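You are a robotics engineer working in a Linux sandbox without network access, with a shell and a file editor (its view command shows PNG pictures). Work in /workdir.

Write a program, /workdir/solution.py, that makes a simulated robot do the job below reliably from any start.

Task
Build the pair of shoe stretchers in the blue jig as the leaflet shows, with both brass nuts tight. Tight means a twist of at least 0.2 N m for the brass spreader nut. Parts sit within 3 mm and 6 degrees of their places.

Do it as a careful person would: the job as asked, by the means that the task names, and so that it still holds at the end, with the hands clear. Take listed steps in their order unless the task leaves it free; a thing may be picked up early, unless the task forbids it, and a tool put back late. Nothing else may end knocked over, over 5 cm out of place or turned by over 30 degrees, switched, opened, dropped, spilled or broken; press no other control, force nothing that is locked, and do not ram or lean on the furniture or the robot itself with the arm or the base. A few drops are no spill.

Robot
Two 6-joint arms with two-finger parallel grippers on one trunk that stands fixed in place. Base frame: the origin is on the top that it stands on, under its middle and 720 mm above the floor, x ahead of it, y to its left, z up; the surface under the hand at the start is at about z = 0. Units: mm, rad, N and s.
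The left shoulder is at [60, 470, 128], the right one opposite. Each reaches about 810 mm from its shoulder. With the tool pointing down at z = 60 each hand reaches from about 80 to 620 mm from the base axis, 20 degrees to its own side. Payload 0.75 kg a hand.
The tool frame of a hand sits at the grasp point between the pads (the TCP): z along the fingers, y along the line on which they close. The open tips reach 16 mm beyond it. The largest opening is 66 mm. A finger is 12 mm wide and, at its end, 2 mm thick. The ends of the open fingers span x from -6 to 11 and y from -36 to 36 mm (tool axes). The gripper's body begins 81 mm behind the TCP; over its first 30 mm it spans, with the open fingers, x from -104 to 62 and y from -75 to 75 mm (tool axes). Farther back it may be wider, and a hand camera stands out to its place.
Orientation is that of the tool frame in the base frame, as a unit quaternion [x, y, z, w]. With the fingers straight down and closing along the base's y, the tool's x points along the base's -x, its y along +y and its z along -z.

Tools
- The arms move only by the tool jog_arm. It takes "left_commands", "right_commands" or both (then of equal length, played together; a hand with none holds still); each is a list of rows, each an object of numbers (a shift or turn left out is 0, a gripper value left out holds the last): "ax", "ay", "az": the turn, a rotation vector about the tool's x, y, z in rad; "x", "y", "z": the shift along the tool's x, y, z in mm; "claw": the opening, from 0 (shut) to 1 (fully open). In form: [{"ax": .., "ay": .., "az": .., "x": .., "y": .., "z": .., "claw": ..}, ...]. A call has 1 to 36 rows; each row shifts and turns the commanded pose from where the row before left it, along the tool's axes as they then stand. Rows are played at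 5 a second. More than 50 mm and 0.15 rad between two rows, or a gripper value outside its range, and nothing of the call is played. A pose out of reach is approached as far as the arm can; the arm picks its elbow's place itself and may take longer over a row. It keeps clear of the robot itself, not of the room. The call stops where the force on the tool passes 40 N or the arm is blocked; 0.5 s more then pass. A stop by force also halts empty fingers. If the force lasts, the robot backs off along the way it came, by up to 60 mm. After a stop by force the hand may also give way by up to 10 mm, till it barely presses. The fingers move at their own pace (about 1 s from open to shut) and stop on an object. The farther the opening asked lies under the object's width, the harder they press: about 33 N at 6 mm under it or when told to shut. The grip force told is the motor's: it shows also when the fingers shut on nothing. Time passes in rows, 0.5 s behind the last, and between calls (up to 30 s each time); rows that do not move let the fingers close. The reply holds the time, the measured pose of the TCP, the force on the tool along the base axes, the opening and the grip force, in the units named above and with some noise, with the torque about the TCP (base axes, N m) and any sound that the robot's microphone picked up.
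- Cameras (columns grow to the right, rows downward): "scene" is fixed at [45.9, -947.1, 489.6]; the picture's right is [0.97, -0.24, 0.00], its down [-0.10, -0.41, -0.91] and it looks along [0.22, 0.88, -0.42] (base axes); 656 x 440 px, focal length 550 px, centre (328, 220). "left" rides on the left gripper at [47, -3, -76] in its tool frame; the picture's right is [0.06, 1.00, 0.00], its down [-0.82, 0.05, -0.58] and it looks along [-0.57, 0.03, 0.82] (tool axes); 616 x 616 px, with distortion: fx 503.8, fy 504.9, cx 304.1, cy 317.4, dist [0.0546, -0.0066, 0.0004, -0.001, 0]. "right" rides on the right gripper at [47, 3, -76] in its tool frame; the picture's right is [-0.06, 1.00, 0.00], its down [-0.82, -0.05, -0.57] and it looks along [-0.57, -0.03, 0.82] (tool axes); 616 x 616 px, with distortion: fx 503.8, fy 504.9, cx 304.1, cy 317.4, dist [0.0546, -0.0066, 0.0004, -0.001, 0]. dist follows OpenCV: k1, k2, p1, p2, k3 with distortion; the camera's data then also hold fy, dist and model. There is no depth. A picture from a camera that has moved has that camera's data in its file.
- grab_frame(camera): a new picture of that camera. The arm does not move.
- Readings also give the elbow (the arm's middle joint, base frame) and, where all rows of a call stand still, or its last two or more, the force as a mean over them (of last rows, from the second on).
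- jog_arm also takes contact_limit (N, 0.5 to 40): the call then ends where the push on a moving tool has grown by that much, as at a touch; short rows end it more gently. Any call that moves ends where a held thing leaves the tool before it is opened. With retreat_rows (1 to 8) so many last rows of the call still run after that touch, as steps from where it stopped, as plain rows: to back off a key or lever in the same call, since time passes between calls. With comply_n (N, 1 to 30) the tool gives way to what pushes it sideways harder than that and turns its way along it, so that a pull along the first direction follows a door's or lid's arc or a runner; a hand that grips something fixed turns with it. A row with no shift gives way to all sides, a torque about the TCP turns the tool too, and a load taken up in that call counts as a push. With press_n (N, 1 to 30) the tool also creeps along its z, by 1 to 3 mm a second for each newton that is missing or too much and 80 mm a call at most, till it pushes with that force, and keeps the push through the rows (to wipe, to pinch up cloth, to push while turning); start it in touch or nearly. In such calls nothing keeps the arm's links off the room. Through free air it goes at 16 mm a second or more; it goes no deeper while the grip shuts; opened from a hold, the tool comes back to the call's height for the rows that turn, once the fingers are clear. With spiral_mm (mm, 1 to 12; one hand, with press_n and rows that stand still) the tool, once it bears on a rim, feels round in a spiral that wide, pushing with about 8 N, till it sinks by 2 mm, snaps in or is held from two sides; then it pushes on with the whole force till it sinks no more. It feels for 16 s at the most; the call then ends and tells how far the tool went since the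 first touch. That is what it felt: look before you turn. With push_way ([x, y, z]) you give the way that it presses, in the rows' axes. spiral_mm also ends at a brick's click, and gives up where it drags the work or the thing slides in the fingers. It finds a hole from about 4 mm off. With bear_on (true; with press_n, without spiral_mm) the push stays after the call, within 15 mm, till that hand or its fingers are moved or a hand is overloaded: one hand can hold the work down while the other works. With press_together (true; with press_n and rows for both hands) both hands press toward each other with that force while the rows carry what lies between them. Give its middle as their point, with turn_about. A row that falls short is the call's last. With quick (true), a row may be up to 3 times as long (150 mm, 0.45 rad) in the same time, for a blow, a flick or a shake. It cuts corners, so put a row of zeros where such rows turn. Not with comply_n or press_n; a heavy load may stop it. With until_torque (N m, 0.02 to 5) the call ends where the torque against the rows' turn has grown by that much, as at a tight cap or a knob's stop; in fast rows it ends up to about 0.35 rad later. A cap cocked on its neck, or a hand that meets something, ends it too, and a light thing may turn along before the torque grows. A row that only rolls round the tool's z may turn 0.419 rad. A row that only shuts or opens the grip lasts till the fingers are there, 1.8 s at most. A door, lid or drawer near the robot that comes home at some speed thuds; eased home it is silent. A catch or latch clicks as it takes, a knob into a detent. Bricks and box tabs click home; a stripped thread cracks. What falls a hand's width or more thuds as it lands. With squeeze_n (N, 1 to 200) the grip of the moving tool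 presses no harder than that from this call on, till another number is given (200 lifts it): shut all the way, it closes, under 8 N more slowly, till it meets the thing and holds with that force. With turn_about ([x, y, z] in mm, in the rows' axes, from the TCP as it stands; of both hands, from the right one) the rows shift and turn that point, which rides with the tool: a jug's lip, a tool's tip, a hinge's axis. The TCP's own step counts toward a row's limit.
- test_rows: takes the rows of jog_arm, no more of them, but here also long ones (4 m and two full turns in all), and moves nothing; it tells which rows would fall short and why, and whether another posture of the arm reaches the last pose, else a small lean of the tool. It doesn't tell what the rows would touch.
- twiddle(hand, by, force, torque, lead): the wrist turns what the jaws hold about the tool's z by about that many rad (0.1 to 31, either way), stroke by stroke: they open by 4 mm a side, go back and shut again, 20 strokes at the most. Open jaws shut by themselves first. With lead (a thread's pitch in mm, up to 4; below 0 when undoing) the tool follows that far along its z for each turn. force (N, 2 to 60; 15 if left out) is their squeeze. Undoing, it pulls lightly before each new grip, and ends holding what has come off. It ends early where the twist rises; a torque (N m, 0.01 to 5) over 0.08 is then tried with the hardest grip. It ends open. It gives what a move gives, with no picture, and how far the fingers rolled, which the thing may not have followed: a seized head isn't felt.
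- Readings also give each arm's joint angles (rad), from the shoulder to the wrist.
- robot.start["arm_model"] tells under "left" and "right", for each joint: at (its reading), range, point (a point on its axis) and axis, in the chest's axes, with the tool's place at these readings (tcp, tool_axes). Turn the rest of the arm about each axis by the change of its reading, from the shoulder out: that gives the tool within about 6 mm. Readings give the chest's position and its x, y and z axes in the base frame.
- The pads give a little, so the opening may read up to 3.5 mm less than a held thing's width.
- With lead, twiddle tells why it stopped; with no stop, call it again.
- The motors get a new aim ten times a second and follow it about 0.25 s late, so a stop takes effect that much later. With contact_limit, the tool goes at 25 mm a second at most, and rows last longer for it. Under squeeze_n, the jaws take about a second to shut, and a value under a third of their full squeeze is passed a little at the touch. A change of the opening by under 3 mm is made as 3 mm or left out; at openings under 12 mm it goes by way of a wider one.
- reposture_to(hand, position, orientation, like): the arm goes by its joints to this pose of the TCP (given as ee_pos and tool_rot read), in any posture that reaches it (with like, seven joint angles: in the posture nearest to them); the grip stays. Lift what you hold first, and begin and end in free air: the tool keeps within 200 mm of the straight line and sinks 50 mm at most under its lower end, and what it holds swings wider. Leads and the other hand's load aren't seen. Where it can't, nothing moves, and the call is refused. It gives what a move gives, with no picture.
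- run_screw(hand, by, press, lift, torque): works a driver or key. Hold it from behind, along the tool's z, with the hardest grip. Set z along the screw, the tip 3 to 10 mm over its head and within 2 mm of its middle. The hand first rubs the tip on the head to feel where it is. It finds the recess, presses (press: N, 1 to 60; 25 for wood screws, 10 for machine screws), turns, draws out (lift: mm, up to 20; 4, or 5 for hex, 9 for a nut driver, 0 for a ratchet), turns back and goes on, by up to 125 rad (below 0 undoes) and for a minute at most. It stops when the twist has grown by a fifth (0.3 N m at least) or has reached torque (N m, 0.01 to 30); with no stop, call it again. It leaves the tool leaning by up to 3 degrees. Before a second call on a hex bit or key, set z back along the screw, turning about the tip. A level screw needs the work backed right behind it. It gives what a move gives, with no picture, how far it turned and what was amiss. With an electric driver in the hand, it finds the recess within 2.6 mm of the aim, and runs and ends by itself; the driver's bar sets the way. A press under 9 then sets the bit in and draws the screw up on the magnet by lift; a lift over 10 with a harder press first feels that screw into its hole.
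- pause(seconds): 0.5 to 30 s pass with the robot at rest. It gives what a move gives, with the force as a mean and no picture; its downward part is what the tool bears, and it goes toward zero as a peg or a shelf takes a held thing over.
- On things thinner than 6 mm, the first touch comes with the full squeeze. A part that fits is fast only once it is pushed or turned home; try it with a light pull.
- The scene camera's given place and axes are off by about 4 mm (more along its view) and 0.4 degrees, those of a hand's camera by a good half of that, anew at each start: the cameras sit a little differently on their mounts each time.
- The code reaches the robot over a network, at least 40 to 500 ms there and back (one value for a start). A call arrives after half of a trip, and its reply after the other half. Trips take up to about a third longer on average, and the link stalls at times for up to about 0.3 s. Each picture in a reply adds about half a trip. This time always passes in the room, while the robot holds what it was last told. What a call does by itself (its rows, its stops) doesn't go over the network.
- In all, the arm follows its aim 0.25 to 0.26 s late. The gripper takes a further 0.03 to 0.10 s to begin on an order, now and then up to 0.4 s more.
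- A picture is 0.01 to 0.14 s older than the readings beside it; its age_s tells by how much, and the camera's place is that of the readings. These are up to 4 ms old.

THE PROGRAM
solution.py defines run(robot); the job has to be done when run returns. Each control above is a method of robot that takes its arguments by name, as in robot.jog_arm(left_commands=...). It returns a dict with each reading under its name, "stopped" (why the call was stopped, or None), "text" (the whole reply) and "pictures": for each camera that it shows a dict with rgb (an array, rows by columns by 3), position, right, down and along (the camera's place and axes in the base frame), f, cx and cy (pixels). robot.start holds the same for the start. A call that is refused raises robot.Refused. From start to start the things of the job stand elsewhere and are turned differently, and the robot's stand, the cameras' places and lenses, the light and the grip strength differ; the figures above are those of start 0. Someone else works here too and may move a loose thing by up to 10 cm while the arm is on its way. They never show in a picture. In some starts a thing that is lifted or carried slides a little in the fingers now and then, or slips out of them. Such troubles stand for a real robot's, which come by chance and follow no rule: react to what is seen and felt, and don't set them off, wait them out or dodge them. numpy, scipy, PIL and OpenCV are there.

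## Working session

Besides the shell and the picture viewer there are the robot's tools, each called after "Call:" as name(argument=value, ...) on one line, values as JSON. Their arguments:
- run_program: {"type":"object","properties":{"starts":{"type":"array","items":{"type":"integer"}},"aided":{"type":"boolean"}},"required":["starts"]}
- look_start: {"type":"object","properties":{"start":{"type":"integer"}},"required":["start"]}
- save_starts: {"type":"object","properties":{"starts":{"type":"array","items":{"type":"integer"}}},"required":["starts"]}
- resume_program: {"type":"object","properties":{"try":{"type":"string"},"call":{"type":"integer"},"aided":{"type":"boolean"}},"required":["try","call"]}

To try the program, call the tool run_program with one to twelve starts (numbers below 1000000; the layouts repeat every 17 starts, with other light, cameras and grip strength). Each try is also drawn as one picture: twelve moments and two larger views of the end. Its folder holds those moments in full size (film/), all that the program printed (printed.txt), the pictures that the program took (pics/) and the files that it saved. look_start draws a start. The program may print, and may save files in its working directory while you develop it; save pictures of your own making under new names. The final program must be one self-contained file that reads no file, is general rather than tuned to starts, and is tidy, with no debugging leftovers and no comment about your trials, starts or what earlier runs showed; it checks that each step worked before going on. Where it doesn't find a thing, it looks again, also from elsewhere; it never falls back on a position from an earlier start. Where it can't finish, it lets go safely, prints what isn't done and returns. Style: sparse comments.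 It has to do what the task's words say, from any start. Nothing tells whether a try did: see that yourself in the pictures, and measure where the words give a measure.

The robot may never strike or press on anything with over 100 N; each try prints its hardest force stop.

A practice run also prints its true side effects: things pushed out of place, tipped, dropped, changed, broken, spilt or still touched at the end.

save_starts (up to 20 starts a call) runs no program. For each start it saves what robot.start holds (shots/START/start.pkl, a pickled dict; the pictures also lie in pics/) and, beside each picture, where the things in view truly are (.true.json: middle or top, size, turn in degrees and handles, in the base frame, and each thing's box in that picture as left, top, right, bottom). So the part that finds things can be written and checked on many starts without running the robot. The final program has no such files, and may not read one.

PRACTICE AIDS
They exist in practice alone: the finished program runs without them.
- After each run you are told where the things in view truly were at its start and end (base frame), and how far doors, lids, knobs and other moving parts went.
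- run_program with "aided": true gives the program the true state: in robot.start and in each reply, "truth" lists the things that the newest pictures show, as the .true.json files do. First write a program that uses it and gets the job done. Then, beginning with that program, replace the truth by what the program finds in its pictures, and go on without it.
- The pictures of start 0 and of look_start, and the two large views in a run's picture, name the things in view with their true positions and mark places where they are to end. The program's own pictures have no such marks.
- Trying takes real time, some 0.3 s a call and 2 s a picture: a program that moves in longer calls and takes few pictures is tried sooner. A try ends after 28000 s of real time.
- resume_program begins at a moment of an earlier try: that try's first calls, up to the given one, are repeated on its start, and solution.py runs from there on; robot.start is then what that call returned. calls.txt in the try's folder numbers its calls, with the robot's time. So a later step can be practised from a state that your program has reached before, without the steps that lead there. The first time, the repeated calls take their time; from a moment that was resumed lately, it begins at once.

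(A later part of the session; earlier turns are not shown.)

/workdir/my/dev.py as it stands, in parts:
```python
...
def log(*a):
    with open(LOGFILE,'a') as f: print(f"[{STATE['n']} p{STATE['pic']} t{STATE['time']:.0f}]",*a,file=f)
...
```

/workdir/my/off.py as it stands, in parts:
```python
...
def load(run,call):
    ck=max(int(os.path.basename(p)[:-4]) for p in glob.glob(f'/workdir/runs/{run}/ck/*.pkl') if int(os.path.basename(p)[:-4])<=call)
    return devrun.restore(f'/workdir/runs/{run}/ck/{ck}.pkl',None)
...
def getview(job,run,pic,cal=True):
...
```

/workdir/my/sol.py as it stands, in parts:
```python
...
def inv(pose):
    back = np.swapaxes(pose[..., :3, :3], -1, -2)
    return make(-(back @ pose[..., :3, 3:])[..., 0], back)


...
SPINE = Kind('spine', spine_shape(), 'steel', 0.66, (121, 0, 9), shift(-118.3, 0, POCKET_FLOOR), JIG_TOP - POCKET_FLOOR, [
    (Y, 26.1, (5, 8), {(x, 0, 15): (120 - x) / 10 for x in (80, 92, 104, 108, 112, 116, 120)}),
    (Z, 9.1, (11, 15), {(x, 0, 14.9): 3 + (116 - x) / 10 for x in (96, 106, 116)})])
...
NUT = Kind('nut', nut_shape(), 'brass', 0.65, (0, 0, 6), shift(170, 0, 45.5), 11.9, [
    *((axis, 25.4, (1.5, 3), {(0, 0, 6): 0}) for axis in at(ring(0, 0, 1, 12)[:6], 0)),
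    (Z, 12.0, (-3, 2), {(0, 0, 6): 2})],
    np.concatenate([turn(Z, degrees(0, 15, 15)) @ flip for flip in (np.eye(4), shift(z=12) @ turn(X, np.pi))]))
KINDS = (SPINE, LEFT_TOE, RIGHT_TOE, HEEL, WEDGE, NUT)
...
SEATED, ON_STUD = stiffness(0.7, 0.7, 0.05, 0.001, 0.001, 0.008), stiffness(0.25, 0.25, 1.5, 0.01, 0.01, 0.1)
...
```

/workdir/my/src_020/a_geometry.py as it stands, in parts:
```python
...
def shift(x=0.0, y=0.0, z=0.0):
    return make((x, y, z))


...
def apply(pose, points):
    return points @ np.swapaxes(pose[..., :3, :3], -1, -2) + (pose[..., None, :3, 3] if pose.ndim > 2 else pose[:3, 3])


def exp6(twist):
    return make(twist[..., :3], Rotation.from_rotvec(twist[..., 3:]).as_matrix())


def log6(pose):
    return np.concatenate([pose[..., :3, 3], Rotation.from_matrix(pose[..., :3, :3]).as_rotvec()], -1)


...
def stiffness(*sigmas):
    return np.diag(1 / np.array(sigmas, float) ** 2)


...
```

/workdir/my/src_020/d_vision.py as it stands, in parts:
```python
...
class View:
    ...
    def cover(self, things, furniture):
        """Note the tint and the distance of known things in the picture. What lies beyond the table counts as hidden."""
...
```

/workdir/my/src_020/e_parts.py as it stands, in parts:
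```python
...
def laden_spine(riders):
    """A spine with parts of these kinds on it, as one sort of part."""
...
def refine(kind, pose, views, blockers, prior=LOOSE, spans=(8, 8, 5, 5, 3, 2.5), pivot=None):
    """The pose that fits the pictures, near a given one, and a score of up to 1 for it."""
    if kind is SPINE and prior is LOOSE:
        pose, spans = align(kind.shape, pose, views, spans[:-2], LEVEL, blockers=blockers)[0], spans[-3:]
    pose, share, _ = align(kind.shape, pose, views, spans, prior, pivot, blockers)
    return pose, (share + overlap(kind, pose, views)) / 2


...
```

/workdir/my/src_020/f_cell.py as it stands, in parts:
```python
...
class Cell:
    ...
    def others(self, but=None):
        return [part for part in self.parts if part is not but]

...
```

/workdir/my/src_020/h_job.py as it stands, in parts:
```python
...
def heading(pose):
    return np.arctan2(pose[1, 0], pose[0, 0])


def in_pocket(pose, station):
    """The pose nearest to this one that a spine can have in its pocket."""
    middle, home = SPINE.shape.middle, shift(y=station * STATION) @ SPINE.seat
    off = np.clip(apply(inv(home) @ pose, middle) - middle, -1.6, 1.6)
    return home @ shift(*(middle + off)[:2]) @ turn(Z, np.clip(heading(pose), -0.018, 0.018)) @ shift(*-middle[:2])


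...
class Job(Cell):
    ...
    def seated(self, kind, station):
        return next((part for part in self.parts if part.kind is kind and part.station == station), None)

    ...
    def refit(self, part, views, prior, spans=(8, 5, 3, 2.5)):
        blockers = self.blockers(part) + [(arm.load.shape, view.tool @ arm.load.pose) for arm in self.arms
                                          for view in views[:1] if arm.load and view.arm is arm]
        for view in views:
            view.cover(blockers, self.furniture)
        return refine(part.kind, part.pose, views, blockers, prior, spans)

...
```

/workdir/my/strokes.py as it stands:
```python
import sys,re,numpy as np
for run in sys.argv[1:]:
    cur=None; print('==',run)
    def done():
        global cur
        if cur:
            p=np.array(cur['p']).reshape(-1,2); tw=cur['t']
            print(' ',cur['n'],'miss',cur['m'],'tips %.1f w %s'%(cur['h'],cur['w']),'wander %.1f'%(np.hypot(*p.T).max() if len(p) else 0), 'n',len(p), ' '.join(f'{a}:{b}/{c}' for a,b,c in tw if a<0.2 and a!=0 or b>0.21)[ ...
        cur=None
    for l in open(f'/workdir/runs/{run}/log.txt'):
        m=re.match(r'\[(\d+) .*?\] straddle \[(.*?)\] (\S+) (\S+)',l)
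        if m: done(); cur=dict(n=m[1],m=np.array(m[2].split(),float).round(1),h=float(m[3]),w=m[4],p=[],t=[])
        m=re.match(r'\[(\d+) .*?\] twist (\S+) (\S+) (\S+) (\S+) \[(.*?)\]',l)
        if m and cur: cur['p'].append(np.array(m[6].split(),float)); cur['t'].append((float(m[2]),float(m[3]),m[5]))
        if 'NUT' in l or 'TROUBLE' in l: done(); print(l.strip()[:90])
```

View /workdir/my/o.png

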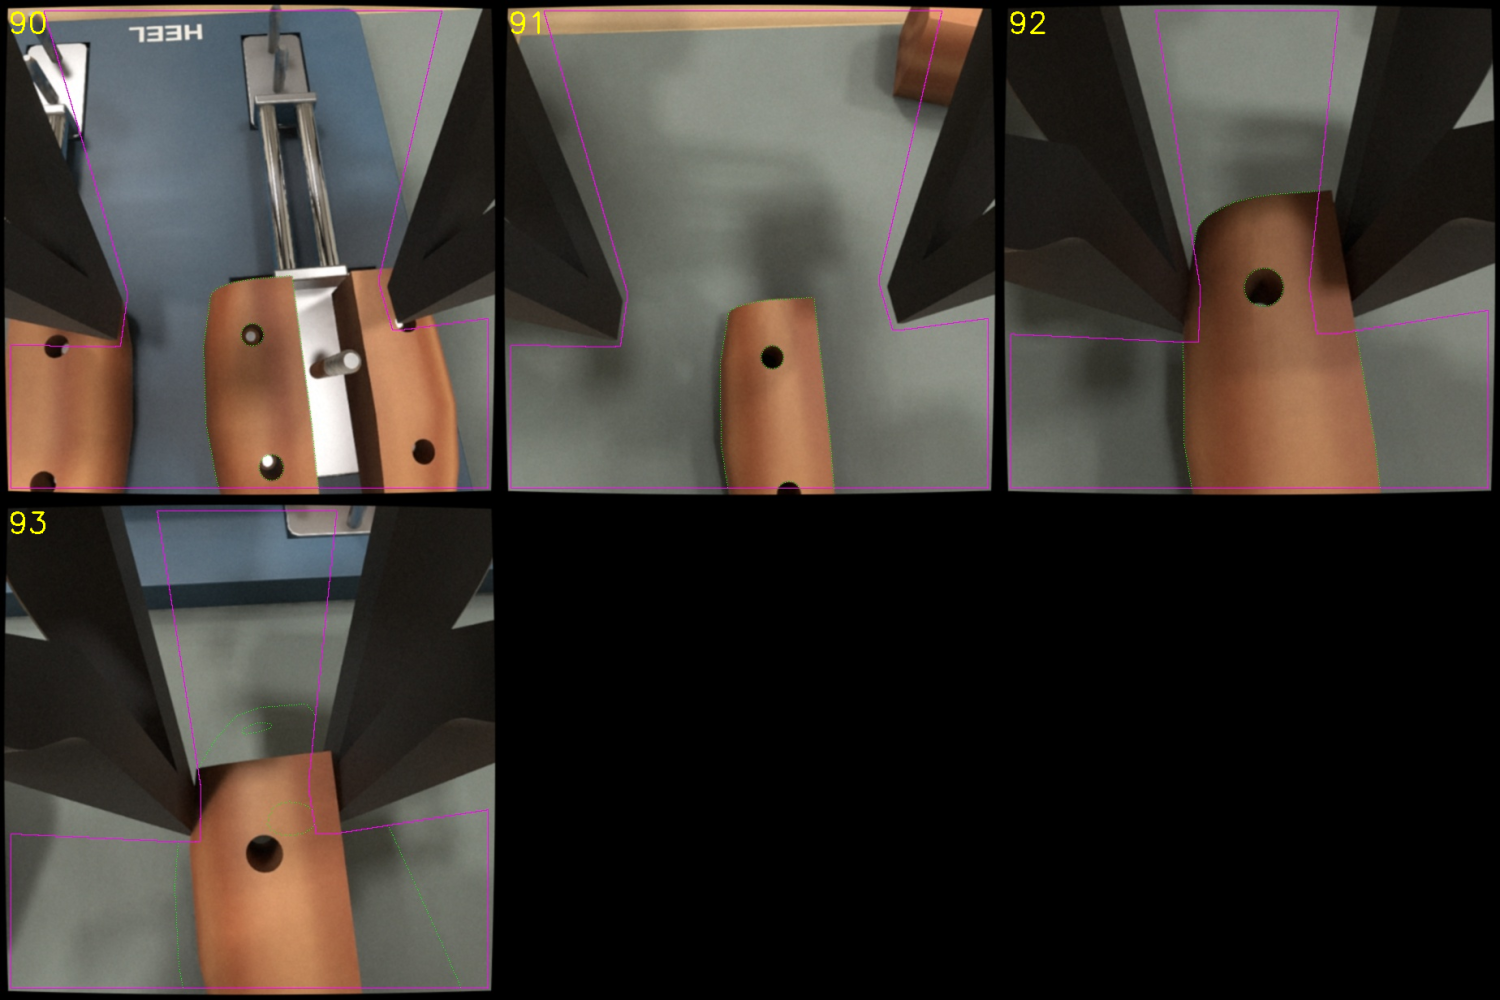

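```bash
cd /workdir/my; python strokes.py 020_start14 020_start3 020_start5 020_start10 020_start13 | cut -c1-200; grep -hE "\] nut " ../runs/020_start{3,5,10,13}/log.txt | sed 's/  */ /g' | awk '{printf "%s | ", $0} NR%3==0{print ""}' | sed 's/ p[0-9]* t[0-9]*//g'
```

```text
== 020_start14
  450 miss [ 0.3 -0.1  0.7] tips 14.8 w 24.2 wander 2.1 n 16 0.1:0.04/24.2 0.1:0.02/24.2 0.1:0.03/24.2
  480 miss [-0.5 -0.1  0.7] tips 14.8 w 25.0 wander 1.2 n 16 0.1:0.06/25.0 0.1:-0.01/25.0 0.1:-0.02/25.0
  508 miss [-0.9  0.5  1.8] tips 14.9 w 25.0 wander 0.4 n 16 0.1:0.02/25.0 0.1:0.06/25.0 0.1:0.01/25.0
  536 miss [-1.2  1.  -0.1] tips 12.6 w 24.2 wander 0.4 n 16 0.1:0.03/24.2 0.1:0.03/24.2 0.1:0.01/23.8
  572 miss [-0.7 -0.4  2.2] tips 13.9 w 23.8 wander 1.7 n 16 0.1:0.03/23.8 0.1:0.01/23.8 0.1:0.01/23.8
  602 miss [-0.6 -0.2 -1.5] tips 9.2 w 24.6 wander 2.3 n 16 0.1:0.03/24.2 0.1:0.04/24.2 0.1:0.07/24.2
  632 miss [-0.3  0.3  0.3] tips 9.9 w 25.0 wander 4.3 n 22 0.1:0.01/25.0 0.1:0.03/25.0 0.1:0.18/25.0 0.1:0.13/25.0 0.1:-0.01/24.2 0.1:0.08/24.2 0.1:0.12/24.2 0.1:0.25/24.2 0.1:0.27/24.2 0.1:-0.01/23.
[661 p141 t1046] TROUBLE the nut is not where it should be
[673 p145 t1065] TROUBLE the nut is not where it should be
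[686 p149 t1089] TROUBLE the nut is not where it should be
[699 p153 t1113] TROUBLE the nut is not where it should be
[712 p157 t1137] TROUBLE the nut is not where it should be
  731 miss [-0.2  0.2  1.8] tips 10.5 w 24.2 wander 4.0 n 6 0.1:0.1/24.2 0.1:0.24/24.2 0.1:0.21/24.6 0.1:0.19/25.0 0.1:0.0/23.4 0.1:0.1/22.6
[744 p162 t1180] TROUBLE the nut is not where it should be
[752 p165 t1194] TROUBLE no grip takes the right toe half to its place
[760 p168 t1217] TROUBLE no grip takes the right toe half to its place
[768 p171 t1241] TROUBLE no grip takes the right toe half to its place
== 020_start3
[213 p76 t434] TROUBLE the right arm was stopped on its way
[281 p92 t561] TROUBLE the right arm is held up by something
[284 p92 t565] TROUBLE the right arm is held up by something
[287 p92 t569] TROUBLE the right arm is held up by something
[290 p92 t574] TROUBLE the right arm is held up by something
[293 p92 t578] TROUBLE the right arm is held up by something
  472 miss [-0.2 -0.4  0.1] tips 13.8 w 24.4 wander 1.4 n 16 0.1:0.01/24.4 0.1:0.03/24.2 0.1:0.02/23.9
  501 miss [-0.2 -0.   0. ] tips 14.0 w 24.8 wander 1.4 n 16 0.1:0.08/24.8 0.1:0.04/24.8 0.1:0.06/24.8
  533 miss [-0.5  0.7 -0.8] tips 12.7 w 24.8 wander 0.2 n 16 0.1:0.01/24.8 0.1:0.07/24.8 0.1:0.06/24.6
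  563 miss [-0.6  1.1 -1.9] tips 10.7 w 23.7 wander 0.4 n 16 0.1:0.06/23.7 0.1:0.02/23.7 0.1:0.06/23.7
  593 miss [-0.4  1.  -1.7] tips 10.0 w 24.6 wander 0.4 n 16 0.1:0.04/24.6 0.1:0.01/24.6 0.1:0.03/24.6
  625 miss [-0.3 -0.2  0.2] tips 10.9 w 24.8 wander 2.0 n 16 0.1:0.02/24.8 0.1:0.05/24.8 0.1:0.05/24.8
  661 miss [-0.5  0.   1. ] tips 10.9 w 24.4 wander 2.0 n 17 0.1:0.03/23.9 0.1:0.05/23.9 0.1:0.23/23.7 0.1:0.31/23.7 0.1:0.38/23.9
  691 miss [-0.5 -0.   1. ] tips 10.1 w 24.6 wander 4.1 n 5 0.1:0.16/23.9 0.1:0.22/23.7 0.1:0.27/23.7 0.1:0.21/23.9 0.1:-0.02/22.5
  710 miss [-0.1 -0.4  0.9] tips 9.9 w 24.6 wander 1.3 n 3 0.1:0.14/23.7 0.1:0.27/23.7 0.1:0.35/23.9
  730 miss [-0.4  0.9 -1.2] tips 7.7 w 24.6 wander 0.6 n 3 0.1:0.04/24.2 0.1:0.21/23.9 0.1:0.4/23.9
[737 p141 t1201] NUT 9 2.852557280500065 [np.float64(0.3486428208472254), np.float64(0.396
  775 miss [0.7 0.6 0.7] tips 12.7 w 24.8 wander 1.8 n 16 0.1:0.07/24.8 0.1:0.05/24.8 0.1:0.03/24.8
  807 miss [-0.5 -0.6  0.9] tips 12.9 w 24.6 wander 1.3 n 16 0.1:0.04/24.6 0.1:0.03/24.6 0.1:0.07/23.9
  836 miss [-0.4  0.2 -2.6] tips 8.9 w 24.2 wander 1.1 n 16 0.1:0.02/24.2 0.1:-0.01/24.2 0.1:0.04/23.9
  866 miss [-0.2  0.1  1.7] tips 12.2 w 24.6 wander 1.0 n 16 0.1:0.02/24.6 0.1:0.08/24.6 0.1:0.04/24.6
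  898 miss [-0.5  0.1  1. ] tips 10.8 w 24.8 wander 0.5 n 16 0.1:0.01/24.8 0.1:0.03/24.8 0.1:0.01/24.6
  927 miss [-0.2 -0.6  1.4] tips 10.0 w 23.7 wander 0.9 n 16 0.1:0.03/23.7 0.1:0.04/23.7 0.1:0.04/23.7
  961 miss [-0.3 -0.  -0.3] tips 7.3 w 24.4 wander 1.7 n 16 0.1:-0.02/24.2 0.1:0.0/24.2 0.1:0.29/23.9 0.1:0.37/23.9
  990 miss [0.9 0.  1.5] tips 8.8 w 23.9 wander 0.9 n 2 0.1:0.24/23.7 0.1:0.42/23.9
[996 p157 t1512] NUT 7 1.2947788005298406 [np.float64(0.3708614623507386), np.float64(0.41
== 020_start5
  512 miss [-0.9  1.3 -1.3] tips 9.1 w 24.8 wander 2.8 n 16 0.1:0.03/24.8 0.1:0.01/24.8 0.1:0.07/24.8
  542 miss [ 0.  -0.1  2.1] tips 14.0 w 23.8 wander 0.8 n 16 0.1:0.06/23.8 0.1:0.02/23.8 0.1:0.0/23.8
  574 miss [-0.1 -0.6  1.8] tips 14.0 w 24.5 wander 2.1 n 16 0.1:0.06/24.5 0.1:0.02/24.5 0.1:0.06/24.1
  601 miss [-0.   0.8 -1.4] tips 10.5 w 24.8 wander 0.4 n 16 0.1:0.04/24.8 0.1:0.05/24.8 0.1:0.02/24.8
  631 miss [-0.6  0.2 -0.8] tips 10.3 w 24.8 wander 1.5 n 16 0.1:0.06/24.8 0.1:0.03/24.8 0.1:0.07/23.8
  660 miss [-0.  -0.7  1.2] tips 11.6 w 24.1 wander 2.6 n 16 0.1:0.05/24.1 0.1:0.05/24.1 0.1:0.03/23.8
  700 miss [-0.3 -0.  -1.5] tips 8.1 w 24.8 wander 1.3 n 18 0.1:0.08/24.8 0.1:0.05/24.8 0.1:0.19/24.8 0.1:0.24/24.8 0.1:0.28/24.8 0.1:0.34/24.8
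  733 miss [ 0.1 -1.3  0.4] tips 9.0 w 23.8 wander 0.4 n 2 0.1:0.22/23.8 0.1:0.34/23.8
[739 p153 t1438] NUT 7 2.562282610581221 [np.float64(0.3433538387649493), np.float64(0.342
[822 p177 t1593] TROUBLE the grip on the nut has failed
== 020_start10
[306 p98 t687] TROUBLE the right arm was stopped on its way
  513 miss [-0.   1.6 -0.3] tips 13.7 w 24.7 wander 1.7 n 16 0.1:0.05/24.7 0.1:0.07/24.7 0.1:0.05/24.7
  548 miss [0.4 0.6 1.6] tips 15.1 w 23.9 wander 0.3 n 16 0.1:0.05/23.9 0.1:0.05/23.9 0.1:0.05/23.9
  576 miss [-0.2  1.4  0.5] tips 13.2 w 24.3 wander 1.6 n 16 0.1:0.03/24.3 0.1:0.04/24.3 0.1:0.01/24.3
  606 miss [0.2 0.6 1.4] tips 13.6 w 24.7 wander 0.5 n 16 0.1:0.06/24.7 0.1:0.05/24.7 0.1:0.02/24.7
  636 miss [ 0.1 -0.2  0.2] tips 11.5 w 24.3 wander 2.2 n 16 0.1:0.03/24.3 0.1:0.01/24.3 0.1:0.01/23.9
  665 miss [0.2 0.3 1.6] tips 12.4 w 24.3 wander 1.1 n 16 0.1:0.05/24.3 0.1:0.03/24.3 0.1:0.03/23.9
  696 miss [0.2 0.5 1.4] tips 11.2 w 24.7 wander 0.9 n 15 0.1:0.06/24.7 0.1:0.07/24.7 0.1:0.08/24.7 0.4:0.31/24.7
  724 miss [ 0.3 -0.4  1.4] tips 10.3 w 24.3 wander 0.1 n 1 0.1:0.38/24.3
[729 p155 t1424] NUT 7 2.863108794128621 [np.float64(0.31062054614324536), np.float64(0.37
  868 miss [0.4 0.1 1. ] tips 13.1 w 25.1 wander 1.0 n 16 0.1:0.01/25.1 0.1:0.02/25.1 0.1:0.03/25.1
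  898 miss [-1.  -0.9 -3.3] tips 9.4 w 24.3 wander 1.2 n 16 0.1:0.06/24.3 0.1:0.06/24.3 0.1:0.01/23.9
  928 miss [ 1.   0.1 -0.8] tips 10.4 w 23.9 wander 2.0 n 16 0.1:0.04/23.9 0.1:0.06/23.9 0.1:0.01/23.9
  957 miss [ 0.6  0.2 -1.4] tips 9.5 w 24.7 wander 1.7 n 16 0.1:0.0/24.7 0.1:0.03/24.7 0.1:0.04/24.7
  987 miss [-0.2 -0.3  0.8] tips 12.1 w 24.7 wander 1.1 n 16 0.1:0.02/24.7 0.1:0.03/24.7 0.1:0.01/24.7
  1015 miss [-0.  -0.3 -0.2] tips 9.7 w 23.9 wander 1.0 n 16 0.1:0.06/23.9 0.1:0.01/23.9 0.1:0.05/23.9
  1044 miss [-0.8 -0.8 -3.2] tips 4.9 w 24.3 wander 1.7 n 15 0.1:-0.0/24.3 0.1:0.08/24.3 0.4:0.24/24.3 0.1:0.34/24.3
  1073 miss [-0.1 -0.1  1.1] tips 9.1 w 23.9 wander 0.1 n 1 0.1:0.35/23.9
[1078 p214 t1992] NUT 7 1.987541270748423 [np.float64(0.33801336376958535), np.float64(0.3
== 020_start13
[501 p155 t912] TROUBLE the nut is not where it should be
  517 miss [-0.   0.7 -0.2] tips 14.5 w 23.8 wander 0.9 n 16 0.1:0.06/23.8 0.1:0.02/23.8 0.1:0.05/23.8
  549 miss [-0.5  0.8  1.8] tips 15.9 w 24.4 wander 0.8 n 16 0.1:0.05/24.4 0.1:0.02/24.4 0.1:0.0/24.4
  576 miss [-0.5  0.9  1.7] tips 15.1 w 24.9 wander 1.0 n 16 0.1:0.02/24.9 0.1:0.07/24.9 0.1:0.04/24.9
  607 miss [-0.1  0.8 -0.2] tips 12.4 w 24.4 wander 0.9 n 16 0.1:0.01/24.4 0.1:0.04/24.4 0.1:0.03/23.8
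  636 miss [-0.4  1.1 -0.4] tips 11.3 w 24.4 wander 1.0 n 16 0.1:0.01/24.4 0.1:0.05/24.4 0.1:-0.0/24.1
  666 miss [-0.5  0.9 -3. ] tips 8.0 w 24.9 wander 1.2 n 16 0.1:0.03/24.9 0.1:0.04/24.9 0.1:0.03/24.9
  695 miss [-0.4  0.3  0.3] tips 10.2 w 24.9 wander 1.3 n 18 0.1:0.01/24.9 0.1:0.05/24.9 0.1:0.14/24.9 0.1:0.12/24.6 0.1:-0.0/23.8 0.4:0.3/23.8 0.1:0.33/24.1
  726 miss [-0.1  0.5  0.5] tips 9.8 w 24.9 wander 2.7 n 4 0.1:0.1/24.6 0.1:-0.04/24.1 0.4:0.3/24.4 0.1:0.03/24.6
[734 p166 t1159] NUT 7 3.1700739837727525 [np.float64(0.32950643845804184), np.float64(0.3
  771 miss [0.  0.2 1.5] tips 14.5 w 24.1 wander 1.4 n 16 0.1:0.03/23.8 0.1:0.04/23.8 0.1:0.05/23.8
  801 miss [-0.2 -0.   0.6] tips 13.1 w 24.1 wander 2.0 n 16 0.1:0.02/24.1 0.1:0.08/24.1 0.1:0.05/23.8
  828 miss [-0.9 -0.5 -0.5] tips 11.5 w 24.9 wander 0.6 n 16 0.1:0.0/24.9 0.1:0.06/24.9 0.1:0.03/24.6
  857 miss [0.2 0.5 1.3] tips 12.8 w 24.9 wander 2.6 n 16 0.1:0.02/24.9 0.1:0.04/24.9 0.1:0.04/24.9
  886 miss [-0.8 -0.2  1. ] tips 11.3 w 24.1 wander 0.9 n 16 0.1:0.03/24.1 0.1:0.05/24.1 0.1:0.07/23.8
  916 miss [0.3 0.7 1.2] tips 11.1 w 24.1 wander 2.8 n 16 0.1:0.02/24.1 0.1:0.04/24.1 0.1:0.03/23.8
[939 p181 t1392] TROUBLE the nut is not where it should be
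  957 miss [ 0.   0.1 -0.3] tips 8.1 w 24.6 wander 2.6 n 15 0.1:0.04/24.6 0.1:0.04/24.6 0.1:0.21/24.1 0.1:0.31/24.1
  986 miss [-0.3 -0.  -0.7] tips 7.4 w 24.9 wander 7.6 n 4 0.1:-0.04/24.6 0.1:0.03/24.1 0.4:0.27/24.1 0.1:0.02/20.6
[997 p187 t1462] TROUBLE the nut is not where it should be
[1009 p191 t1483] TROUBLE the nut is not where it should be
[1021 p195 t1506] TROUBLE the nut is not where it should be
[464] nut 0.74 5.6 [0.03 0.2 7.65] | [495] nut 0.71 6.8 [-0.03 0.24 8. ] | [524] nut 0.71 7.1 [0.09 0.25 7.5 ] | 
[556] nut 0.71 6.6 [0.15 0.26 6.6 ] | [586] nut 0.7 5.7 [0.14 0.25 5.61] | [616] nut 0.7 4.7 [0.11 0.23 4.65] | 
[648] nut 0.71 3.8 [0.06 0.27 3.84] | [685] nut 0.72 3.0 [0.16 0.28 3.03] | [703] nut 0.73 3.0 [-0. 0.24 2.95] | 
[720] nut 0.72 2.9 [0.08 0.26 2.9 ] | [768] nut 0.72 5.6 [-0.13 0.28 5.93] | [798] nut 0.75 5.1 [ 0.09 -0.14 5.99] | 
[830] nut 0.74 5.1 [0.05 0.1 5.47] | [859] nut 0.75 4.6 [0.02 0.2 4.53] | [889] nut 0.74 3.7 [-0.04 0.23 3.75] | 
[921] nut 0.76 2.9 [-0.05 0.27 2.6 ] | [950] nut 0.76 1.7 [-0.09 0.24 1.61] | [984] nut 0.76 0.8 [-0.24 0.36 1.33] | 
[506] nut 0.7 5.6 [ 0.06 -0.17 4.38] | [535] nut 0.74 3.5 [-0.1 0.07 5.9 ] | [565] nut 0.73 5.0 [0.12 0.17 6.21] | 
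[597] nut 0.74 5.3 [0.04 0.17 5.9 ] | [624] nut 0.73 5.0 [0.14 0.22 5.06] | [654] nut 0.7 4.2 [0.17 0.2 4.39] | 
[683] nut 0.71 3.5 [0.14 0.22 3.56] | [725] nut 0.73 2.7 [0.15 0.25 2.59] | [507] nut 0.73 5.6 [0.12 0.26 7.96] | 
[536] nut 0.71 7.1 [0.3 0.27 7.45] | [571] nut 0.71 6.6 [0.27 0.33 6.75] | [599] nut 0.7 5.9 [0.16 0.27 6.24] | 
[629] nut 0.72 5.4 [0.2 0.32 5.2 ] | [659] nut 0.69 4.3 [0.1 0.36 4.75] | [688] nut 0.7 3.9 [0.15 0.32 3.77] | 
[718] nut 0.73 3.0 [0.26 0.27 2.88] | [863] nut 0.71 5.6 [-0.18 0.18 6.08] | [891] nut 0.71 5.2 [-0.2 0.09 6.64] | 
[921] nut 0.71 5.8 [-0. 0.16 5.17] | [951] nut 0.7 4.3 [-0.21 0.19 4.83] | [980] nut 0.64 4.0 [-0.21 -0.14 5.29] | 
[1010] nut 0.67 4.4 [-0.23 0.19 3.84] | [1038] nut 0.72 3.0 [-0.03 0.18 2.08] | [1066] nut 0.64 1.3 [-0.26 0.26 2. ] | 
[501] nut 0.74 5.6 [0.02 0.31 8.01] | [513] nut 0.72 6.8 [-0.02 0.26 8.64] | [540] nut 0.71 7.8 [0.07 0.22 8.14] | 
[572] nut 0.71 7.3 [0.06 0.22 7.37] | [599] nut 0.71 6.5 [0.03 0.23 6.59] | [630] nut 0.7 5.7 [0.01 0.25 5.73] | 
[659] nut 0.72 4.9 [0.03 0.28 5.03] | [689] nut 0.72 4.2 [0.04 0.29 3.94] | [720] nut 0.7 3.1 [-0.02 0.28 3.28] | 
[766] nut 0.75 5.6 [-0.23 0.21 7.02] | [794] nut 0.75 6.1 [-0.11 0.22 6.47] | [824] nut 0.74 5.6 [-0.21 0.48 5.96] | 
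[851] nut 0.72 5.1 [-0.21 0.03 5.49] | [880] nut 0.72 4.6 [-0.11 0.29 4.31] | [909] nut 0.71 3.4 [-0.27 0.34 3.91] | 
[939] nut 0.58 3.0 [-0.12 0.08 3.29] | [951] nut 0.72 1.4 [-0.3 0.35 2.43] | [979] nut 0.71 1.7 [-0.27 0.34 2.16] | 
[997] nut 0.51 2.1 [-0.02 0. 2.13] | [1009] nut 0.51 0.5 [-0.05 -0.02 0.65] | [1021] nut 0.5 0.3 [-0.05 -0.01 0.58] | 
```

```bash
cd /workdir/my; cat > t31.py <<'EOF'
import sys,re,time
from off import *
np.set_printoptions(precision=2,suppress=True,linewidth=200)
for run in sys.argv[1:]:
    print('==',run); last=None;k=0
    for l in open(f'/workdir/runs/{run}/log.txt'):
        m=re.match(r'\[(\d+) p(\d+) .*?\] nut 0',l)
        if not m: continue
        call,pic=int(m[1]),int(m[2]); job=load(run,call); v=getview(job,run,pic); st=v.arm.side
        if st!=last: k=0; last=st; rise=5.6; base=job.seated(SPINE,st).pose
        sp,nut=job.seated(SPINE,st),job.seated(NUT,st)
        riders=[p for p in job.parts if p.station==st and p.kind not in (SPINE,NUT)]
        kind=laden_spine(tuple(k for k in KINDS if any(p.kind is k for p in riders)))
        bl=[(p.shape,p.pose) for p in job.others(sp) if p not in riders]
        t=time.time(); v.cover(bl,job.furniture); P,sc=refine(kind,base,[v],bl,SEATED,(6,4,3)); t=time.time()-t
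        base=in_pocket(base@exp6(log6(inv(base)@P)*0.6),st)
        stud=apply(P,np.array([170,0,57.]))
        nut.pose=shift(z=rise)@base@NUT.seat
        out=[]
        for pr in (stiffness(1.5,1.5,0.01,.005,.005,.1),stiffness(3,3,3,.005,.005,.1)):
            Q,s=job.refit(nut,[v],pr,(8,5,3,2.5)); out+=[round(s,2),(Q[:3,3]-[*stud[:2],67.3])]
        print(call,'%.1fs'%t,round(sc,2),stud[:2],'yaw %.2f'%(heading(P)*57),'count %.1f'%rise,*out)
        rise=max(rise-0.875,0)
EOF
python t31.py 020_start14 020_start3 020_start13 020_start5 020_start10
```

```text
== 020_start14
444 0.3s 0.74 [52.34 54.77] yaw 0.37 count 5.6 0.72 [-0.53  0.58  5.6 ] 0.74 [-0.25  0.04  7.69]
473 0.1s 0.74 [52.96 55.03] yaw 0.26 count 4.7 0.75 [-0.58  0.9   4.73] 0.76 [-0.3   0.39  6.09]
503 0.1s 0.75 [53.06 55.  ] yaw 0.07 count 3.8 0.77 [-0.71  0.91  3.85] 0.75 [-0.56  0.7   4.65]
531 0.1s 0.75 [53.05 55.12] yaw 0.12 count 3.0 0.73 [-0.43  0.72  2.97] 0.76 [-0.17  0.01  5.37]
559 0.1s 0.75 [53.1  55.17] yaw 0.09 count 2.1 0.74 [-0.53  0.67  2.1 ] 0.74 [-0.25  0.01  4.31]
595 0.1s 0.75 [53.21 55.11] yaw 0.15 count 1.2 0.79 [-0.55  0.64  1.22] 0.77 [-0.31  0.16  2.88]
625 0.1s 0.75 [53.08 55.11] yaw 0.13 count 0.3 0.79 [-0.5   0.79  0.35] 0.78 [-0.3   0.09  2.34]
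661 0.1s 0.75 [51.84 55.04] yaw 0.14 count 0.0 0.83 [-0.58  0.69  0.  ] 0.8 [-0.49  0.37  1.01]
673 0.1s 0.74 [51.74 55.03] yaw 0.14 count 0.0 0.81 [-0.53  0.59  0.  ] 0.79 [-0.38  0.22  1.34]
686 0.1s 0.76 [51.7  55.09] yaw 0.18 count 0.0 0.78 [-0.44  0.57  0.  ] 0.75 [-0.37  0.19  1.67]
699 0.1s 0.76 [51.67 55.08] yaw 0.16 count 0.0 0.76 [-0.43  0.56  0.  ] 0.74 [-0.38  0.08  1.83]
712 0.1s 0.77 [51.75 55.07] yaw 0.19 count 0.0 0.8 [-0.53  0.59  0.  ] 0.77 [-0.31  0.13  1.78]
724 0.1s 0.75 [51.67 55.12] yaw 0.17 count 0.0 0.81 [-0.41  0.67 -0.  ] 0.79 [-0.29  0.13  1.62]
744 0.1s 0.74 [53.14 55.04] yaw 0.18 count 0.0 0.81 [-0.44  0.63  0.  ] 0.78 [-0.39  0.18  1.44]
== 020_start3
464 0.1s 0.76 [52.73 55.15] yaw -0.03 count 5.6 0.73 [-0.35  0.26  5.6 ] 0.74 [-0.18 -0.19  6.99]
495 0.1s 0.75 [52.49 55.61] yaw 0.01 count 4.7 0.75 [-0.14  0.38  4.73] 0.78 [-0.15  0.06  5.7 ]
524 0.1s 0.76 [52.53 55.76] yaw -0.05 count 3.8 0.74 [-0.1   0.38  3.85] 0.76 [-0.08 -0.11  4.78]
556 0.1s 0.77 [52.79 55.78] yaw -0.08 count 3.0 0.77 [-0.26  0.11  2.98] 0.76 [-0.04 -0.33  4.34]
586 0.1s 0.77 [52.78 55.76] yaw -0.10 count 2.1 0.77 [-0.21  0.1   2.1 ] 0.76 [-0.01 -0.34  3.89]
616 0.1s 0.77 [52.86 55.83] yaw -0.16 count 1.2 0.8 [-0.33  0.17  1.23] 0.79 [-0.26 -0.01  1.76]
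648 0.1s 0.77 [52.82 55.82] yaw -0.15 count 0.3 0.82 [-0.25  0.22  0.35] 0.81 [-0.14 -0.14  1.41]
685 0.1s 0.78 [52.81 55.58] yaw -0.12 count 0.0 0.82 [-0.1   0.24  0.  ] 0.82 [-0.03 -0.14  0.76]
703 0.1s 0.77 [52.72 55.96] yaw -0.18 count 0.0 0.81 [-0.15  0.06 -0.  ] 0.79 [-0.   -0.52  1.51]
720 0.1s 0.78 [52.76 55.74] yaw -0.24 count 0.0 0.82 [-0.17  0.11  0.  ] 0.81 [-0.02 -0.29  1.14]
768 0.1s 0.78 [ 52.28 -54.18] yaw 0.88 count 5.6 0.75 [-0.06 -0.39  5.6 ] 0.75 [ 0.42 -0.21  7.42]
798 0.1s 0.78 [ 52.58 -55.19] yaw 0.14 count 4.7 0.74 [-0.31 -0.61  4.73] 0.76 [ 0.24 -0.29  6.21]
830 0.1s 0.77 [ 52.55 -55.13] yaw 0.16 count 3.8 0.74 [-0.34 -0.54  3.85] 0.76 [ 0.34 -0.28  5.53]
859 0.1s 0.79 [ 53.12 -55.16] yaw 0.08 count 3.0 0.74 [-0.32 -0.38  2.98] 0.75 [ 0.14 -0.21  4.2 ]
889 0.1s 0.76 [ 52.66 -55.26] yaw 0.14 count 2.1 0.74 [-0.19 -0.44  2.1 ] 0.74 [ 0.42 -0.19  4.  ]
921 0.1s 0.76 [ 52.64 -55.25] yaw 0.12 count 1.2 0.78 [-0.25 -0.37  1.22] 0.76 [ 0.2  -0.24  2.54]
950 0.1s 0.75 [ 52.78 -55.3 ] yaw 0.24 count 0.3 0.82 [-0.28 -0.44  0.35] 0.79 [ 0.24 -0.34  1.65]
984 0.1s 0.72 [ 52.16 -55.2 ] yaw 0.01 count 0.0 0.81 [ 0.01 -0.48  0.  ] 0.79 [ 0.16 -0.41  0.63]
== 020_start13
501 0.1s 0.82 [52.89 56.05] yaw 0.03 count 5.6 0.72 [-0.29 -0.1   5.6 ] 0.76 [-0.23 -0.71  7.59]
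513 0.1s 0.81 [52.83 56.09] yaw -0.02 count 4.7 0.73 [-0.35  0.2   4.73] 0.75 [-0.18 -0.42  6.68]
540 0.1s 0.82 [52.9  56.05] yaw 0.01 count 3.8 0.76 [-0.52  0.35  3.85] 0.75 [-0.28 -0.27  5.54]
572 0.1s 0.82 [52.91 56.1 ] yaw 0.01 count 3.0 0.73 [-0.57  0.43  2.97] 0.76 [-0.2  -0.6   5.32]
599 0.1s 0.82 [52.9  56.11] yaw -0.02 count 2.1 0.75 [-0.4   0.11  2.1 ] 0.78 [-0.32 -0.2   3.95]
630 0.1s 0.83 [52.91 56.08] yaw -0.00 count 1.2 0.75 [-0.39  0.28  1.23] 0.76 [-0.21 -0.46  2.92]
659 0.1s 0.83 [52.92 56.1 ] yaw -0.03 count 0.3 0.77 [-0.43  0.2   0.35] 0.79 [-0.2  -0.53  2.51]
689 0.1s 0.83 [52.91 55.97] yaw -0.03 count 0.0 0.78 [-0.32 -0.05  0.  ] 0.8 [-0.22 -0.52  1.76]
720 0.1s 0.83 [52.68 56.04] yaw -0.06 count 0.0 0.83 [-0.36 -0.2   0.  ] 0.81 [-0.3  -0.49  0.94]
766 0.1s 0.74 [ 52.64 -55.77] yaw -0.51 count 5.6 0.75 [-0.72  0.02  5.6 ] 0.74 [-0.17  0.27  7.19]
794 0.1s 0.74 [ 52.62 -55.81] yaw -0.49 count 4.7 0.75 [-0.76  0.12  4.73] 0.75 [0.02 0.39 6.69]
824 0.1s 0.74 [ 52.53 -55.53] yaw -0.36 count 3.8 0.74 [-0.71  0.13  3.85] 0.75 [0.01 0.54 5.73]
851 0.1s 0.74 [ 52.64 -55.81] yaw -0.31 count 3.0 0.74 [-0.84 -0.53  2.98] 0.74 [-0.15 -0.31  4.69]
880 0.1s 0.76 [ 53.03 -55.65] yaw -0.12 count 2.1 0.76 [-0.26 -0.49  2.1 ] 0.77 [ 0.4  -0.19  3.73]
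909 0.1s 0.76 [ 52.57 -55.94] yaw -0.08 count 1.2 0.79 [-0.71 -0.47  1.23] 0.76 [-0.29 -0.24  2.58]
939 0.1s 0.74 [ 52.59 -55.46] yaw -0.14 count 0.3 0.8 [-0.69 -0.58  0.35] 0.77 [-0.38 -0.46  1.1 ]
951 0.1s 0.74 [ 52.58 -55.48] yaw -0.15 count 0.0 0.78 [-0.69 -0.58  0.  ] 0.76 [-0.07 -0.31  2.18]
979 0.1s 0.74 [ 52.59 -55.58] yaw -0.54 count 0.0 0.81 [-0.6  -0.55  0.  ] 0.79 [-0.44 -0.46  0.58]
997 0.1s 0.73 [ 51.25 -54.95] yaw -0.22 count 0.0 0.82 [-0.57 -0.5   0.  ] 0.81 [-0.35 -0.47  0.46]
1009 0.1s 0.74 [ 51.19 -55.57] yaw -0.24 count 0.0 0.81 [-0.51 -0.42 -0.  ] 0.77 [-0.04 -0.26  1.38]
1021 0.1s 0.73 [ 51.24 -55.61] yaw -0.24 count 0.0 0.82 [-0.57 -0.51  0.  ] 0.81 [-0.22 -0.35  1.01]
== 020_start5
506 0.1s 0.81 [53.06 55.1 ] yaw -0.05 count 5.6 0.73 [-0.21 -0.24  5.6 ] 0.76 [-0.17 -0.93  7.2 ]
535 0.1s 0.81 [52.82 55.78] yaw -0.13 count 4.7 0.74 [-0.42 -0.14  4.72] 0.76 [-0.2  -0.7   6.34]
565 0.1s 0.81 [53.04 56.06] yaw 0.06 count 3.8 0.74 [-0.43 -0.15  3.85] 0.75 [-0.18 -0.73  5.72]
597 0.1s 0.83 [52.85 55.98] yaw -0.03 count 3.0 0.74 [-0.44  0.09  2.98] 0.74 [-0.16 -0.84  5.24]
624 0.1s 0.83 [53.07 56.03] yaw -0.01 count 2.1 0.76 [-0.61  0.04  2.1 ] 0.76 [-0.26 -0.78  4.11]
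654 0.1s 0.84 [53.1  56.05] yaw -0.01 count 1.2 0.78 [-0.47 -0.11  1.23] 0.78 [-0.32 -0.38  2.1 ]
683 0.1s 0.84 [52.9  55.86] yaw 0.21 count 0.3 0.8 [-0.42 -0.09  0.35] 0.78 [-0.26 -0.48  1.54]
725 0.1s 0.83 [53.03 55.7 ] yaw -0.11 count 0.0 0.83 [-0.42 -0.19  0.  ] 0.82 [-0.33 -0.46  0.6 ]
== 020_start10
507 0.1s 0.75 [51.97 54.74] yaw 0.18 count 5.6 0.75 [-0.24  0.67  5.6 ] 0.75 [-0.14  0.47  6.54]
536 0.1s 0.77 [52.48 54.69] yaw -0.11 count 4.7 0.75 [-0.27  0.88  4.73] 0.75 [-0.02  0.41  6.26]
571 0.1s 0.78 [52.8  54.89] yaw -0.08 count 3.8 0.74 [-0.31  0.82  3.85] 0.76 [-0.17  0.4   5.31]
599 0.1s 0.78 [52.75 55.03] yaw -0.05 count 3.0 0.74 [-0.43  0.8   2.98] 0.75 [-0.09  0.13  4.9 ]
629 0.1s 0.78 [52.9  54.91] yaw -0.08 count 2.1 0.78 [-0.31  0.77  2.1 ] 0.79 [-0.15  0.37  3.43]
659 0.1s 0.77 [52.62 55.17] yaw -0.04 count 1.2 0.78 [-0.34  0.75  1.22] 0.77 [-0.1   0.21  2.98]
688 0.1s 0.77 [52.68 55.08] yaw -0.04 count 0.3 0.8 [-0.41  0.74  0.35] 0.79 [-0.25  0.39  1.62]
718 0.1s 0.76 [52.81 54.64] yaw -0.09 count 0.0 0.82 [-0.27  0.78  0.  ] 0.81 [0.03 0.29 1.48]
863 0.1s 0.78 [ 50.63 -55.11] yaw 0.14 count 5.6 0.72 [ 0.4  -0.21  5.6 ] 0.74 [0.98 0.18 7.62]
891 0.1s 0.8 [ 50.57 -55.68] yaw -0.48 count 4.7 0.74 [ 0.39 -0.08  4.73] 0.73 [0.84 0.16 6.18]
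921 0.1s 0.8 [ 51.03 -55.32] yaw -0.41 count 3.8 0.72 [ 0.33 -0.18  3.85] 0.72 [0.87 0.13 5.2 ]
951 0.1s 0.82 [ 50.79 -55.56] yaw -0.57 count 3.0 0.73 [ 0.4  -0.03  2.98] 0.72 [0.97 0.25 4.65]
980 0.1s 0.81 [ 50.34 -56.  ] yaw -0.04 count 2.1 0.75 [ 0.3  -0.13  2.1 ] 0.73 [0.73 0.12 3.22]
1010 0.1s 0.82 [ 51.28 -55.61] yaw -0.50 count 1.2 0.75 [ 0.28 -0.06  1.22] 0.72 [0.78 0.22 2.5 ]
1038 0.1s 0.81 [ 51.28 -55.54] yaw -0.56 count 0.3 0.77 [ 0.32 -0.1   0.35] 0.74 [0.77 0.2  1.73]
1066 0.1s 0.82 [ 50.57 -55.61] yaw -0.57 count 0.0 0.74 [0.39 0.09 0.  ] 0.73 [0.82 0.3  1.01]
```

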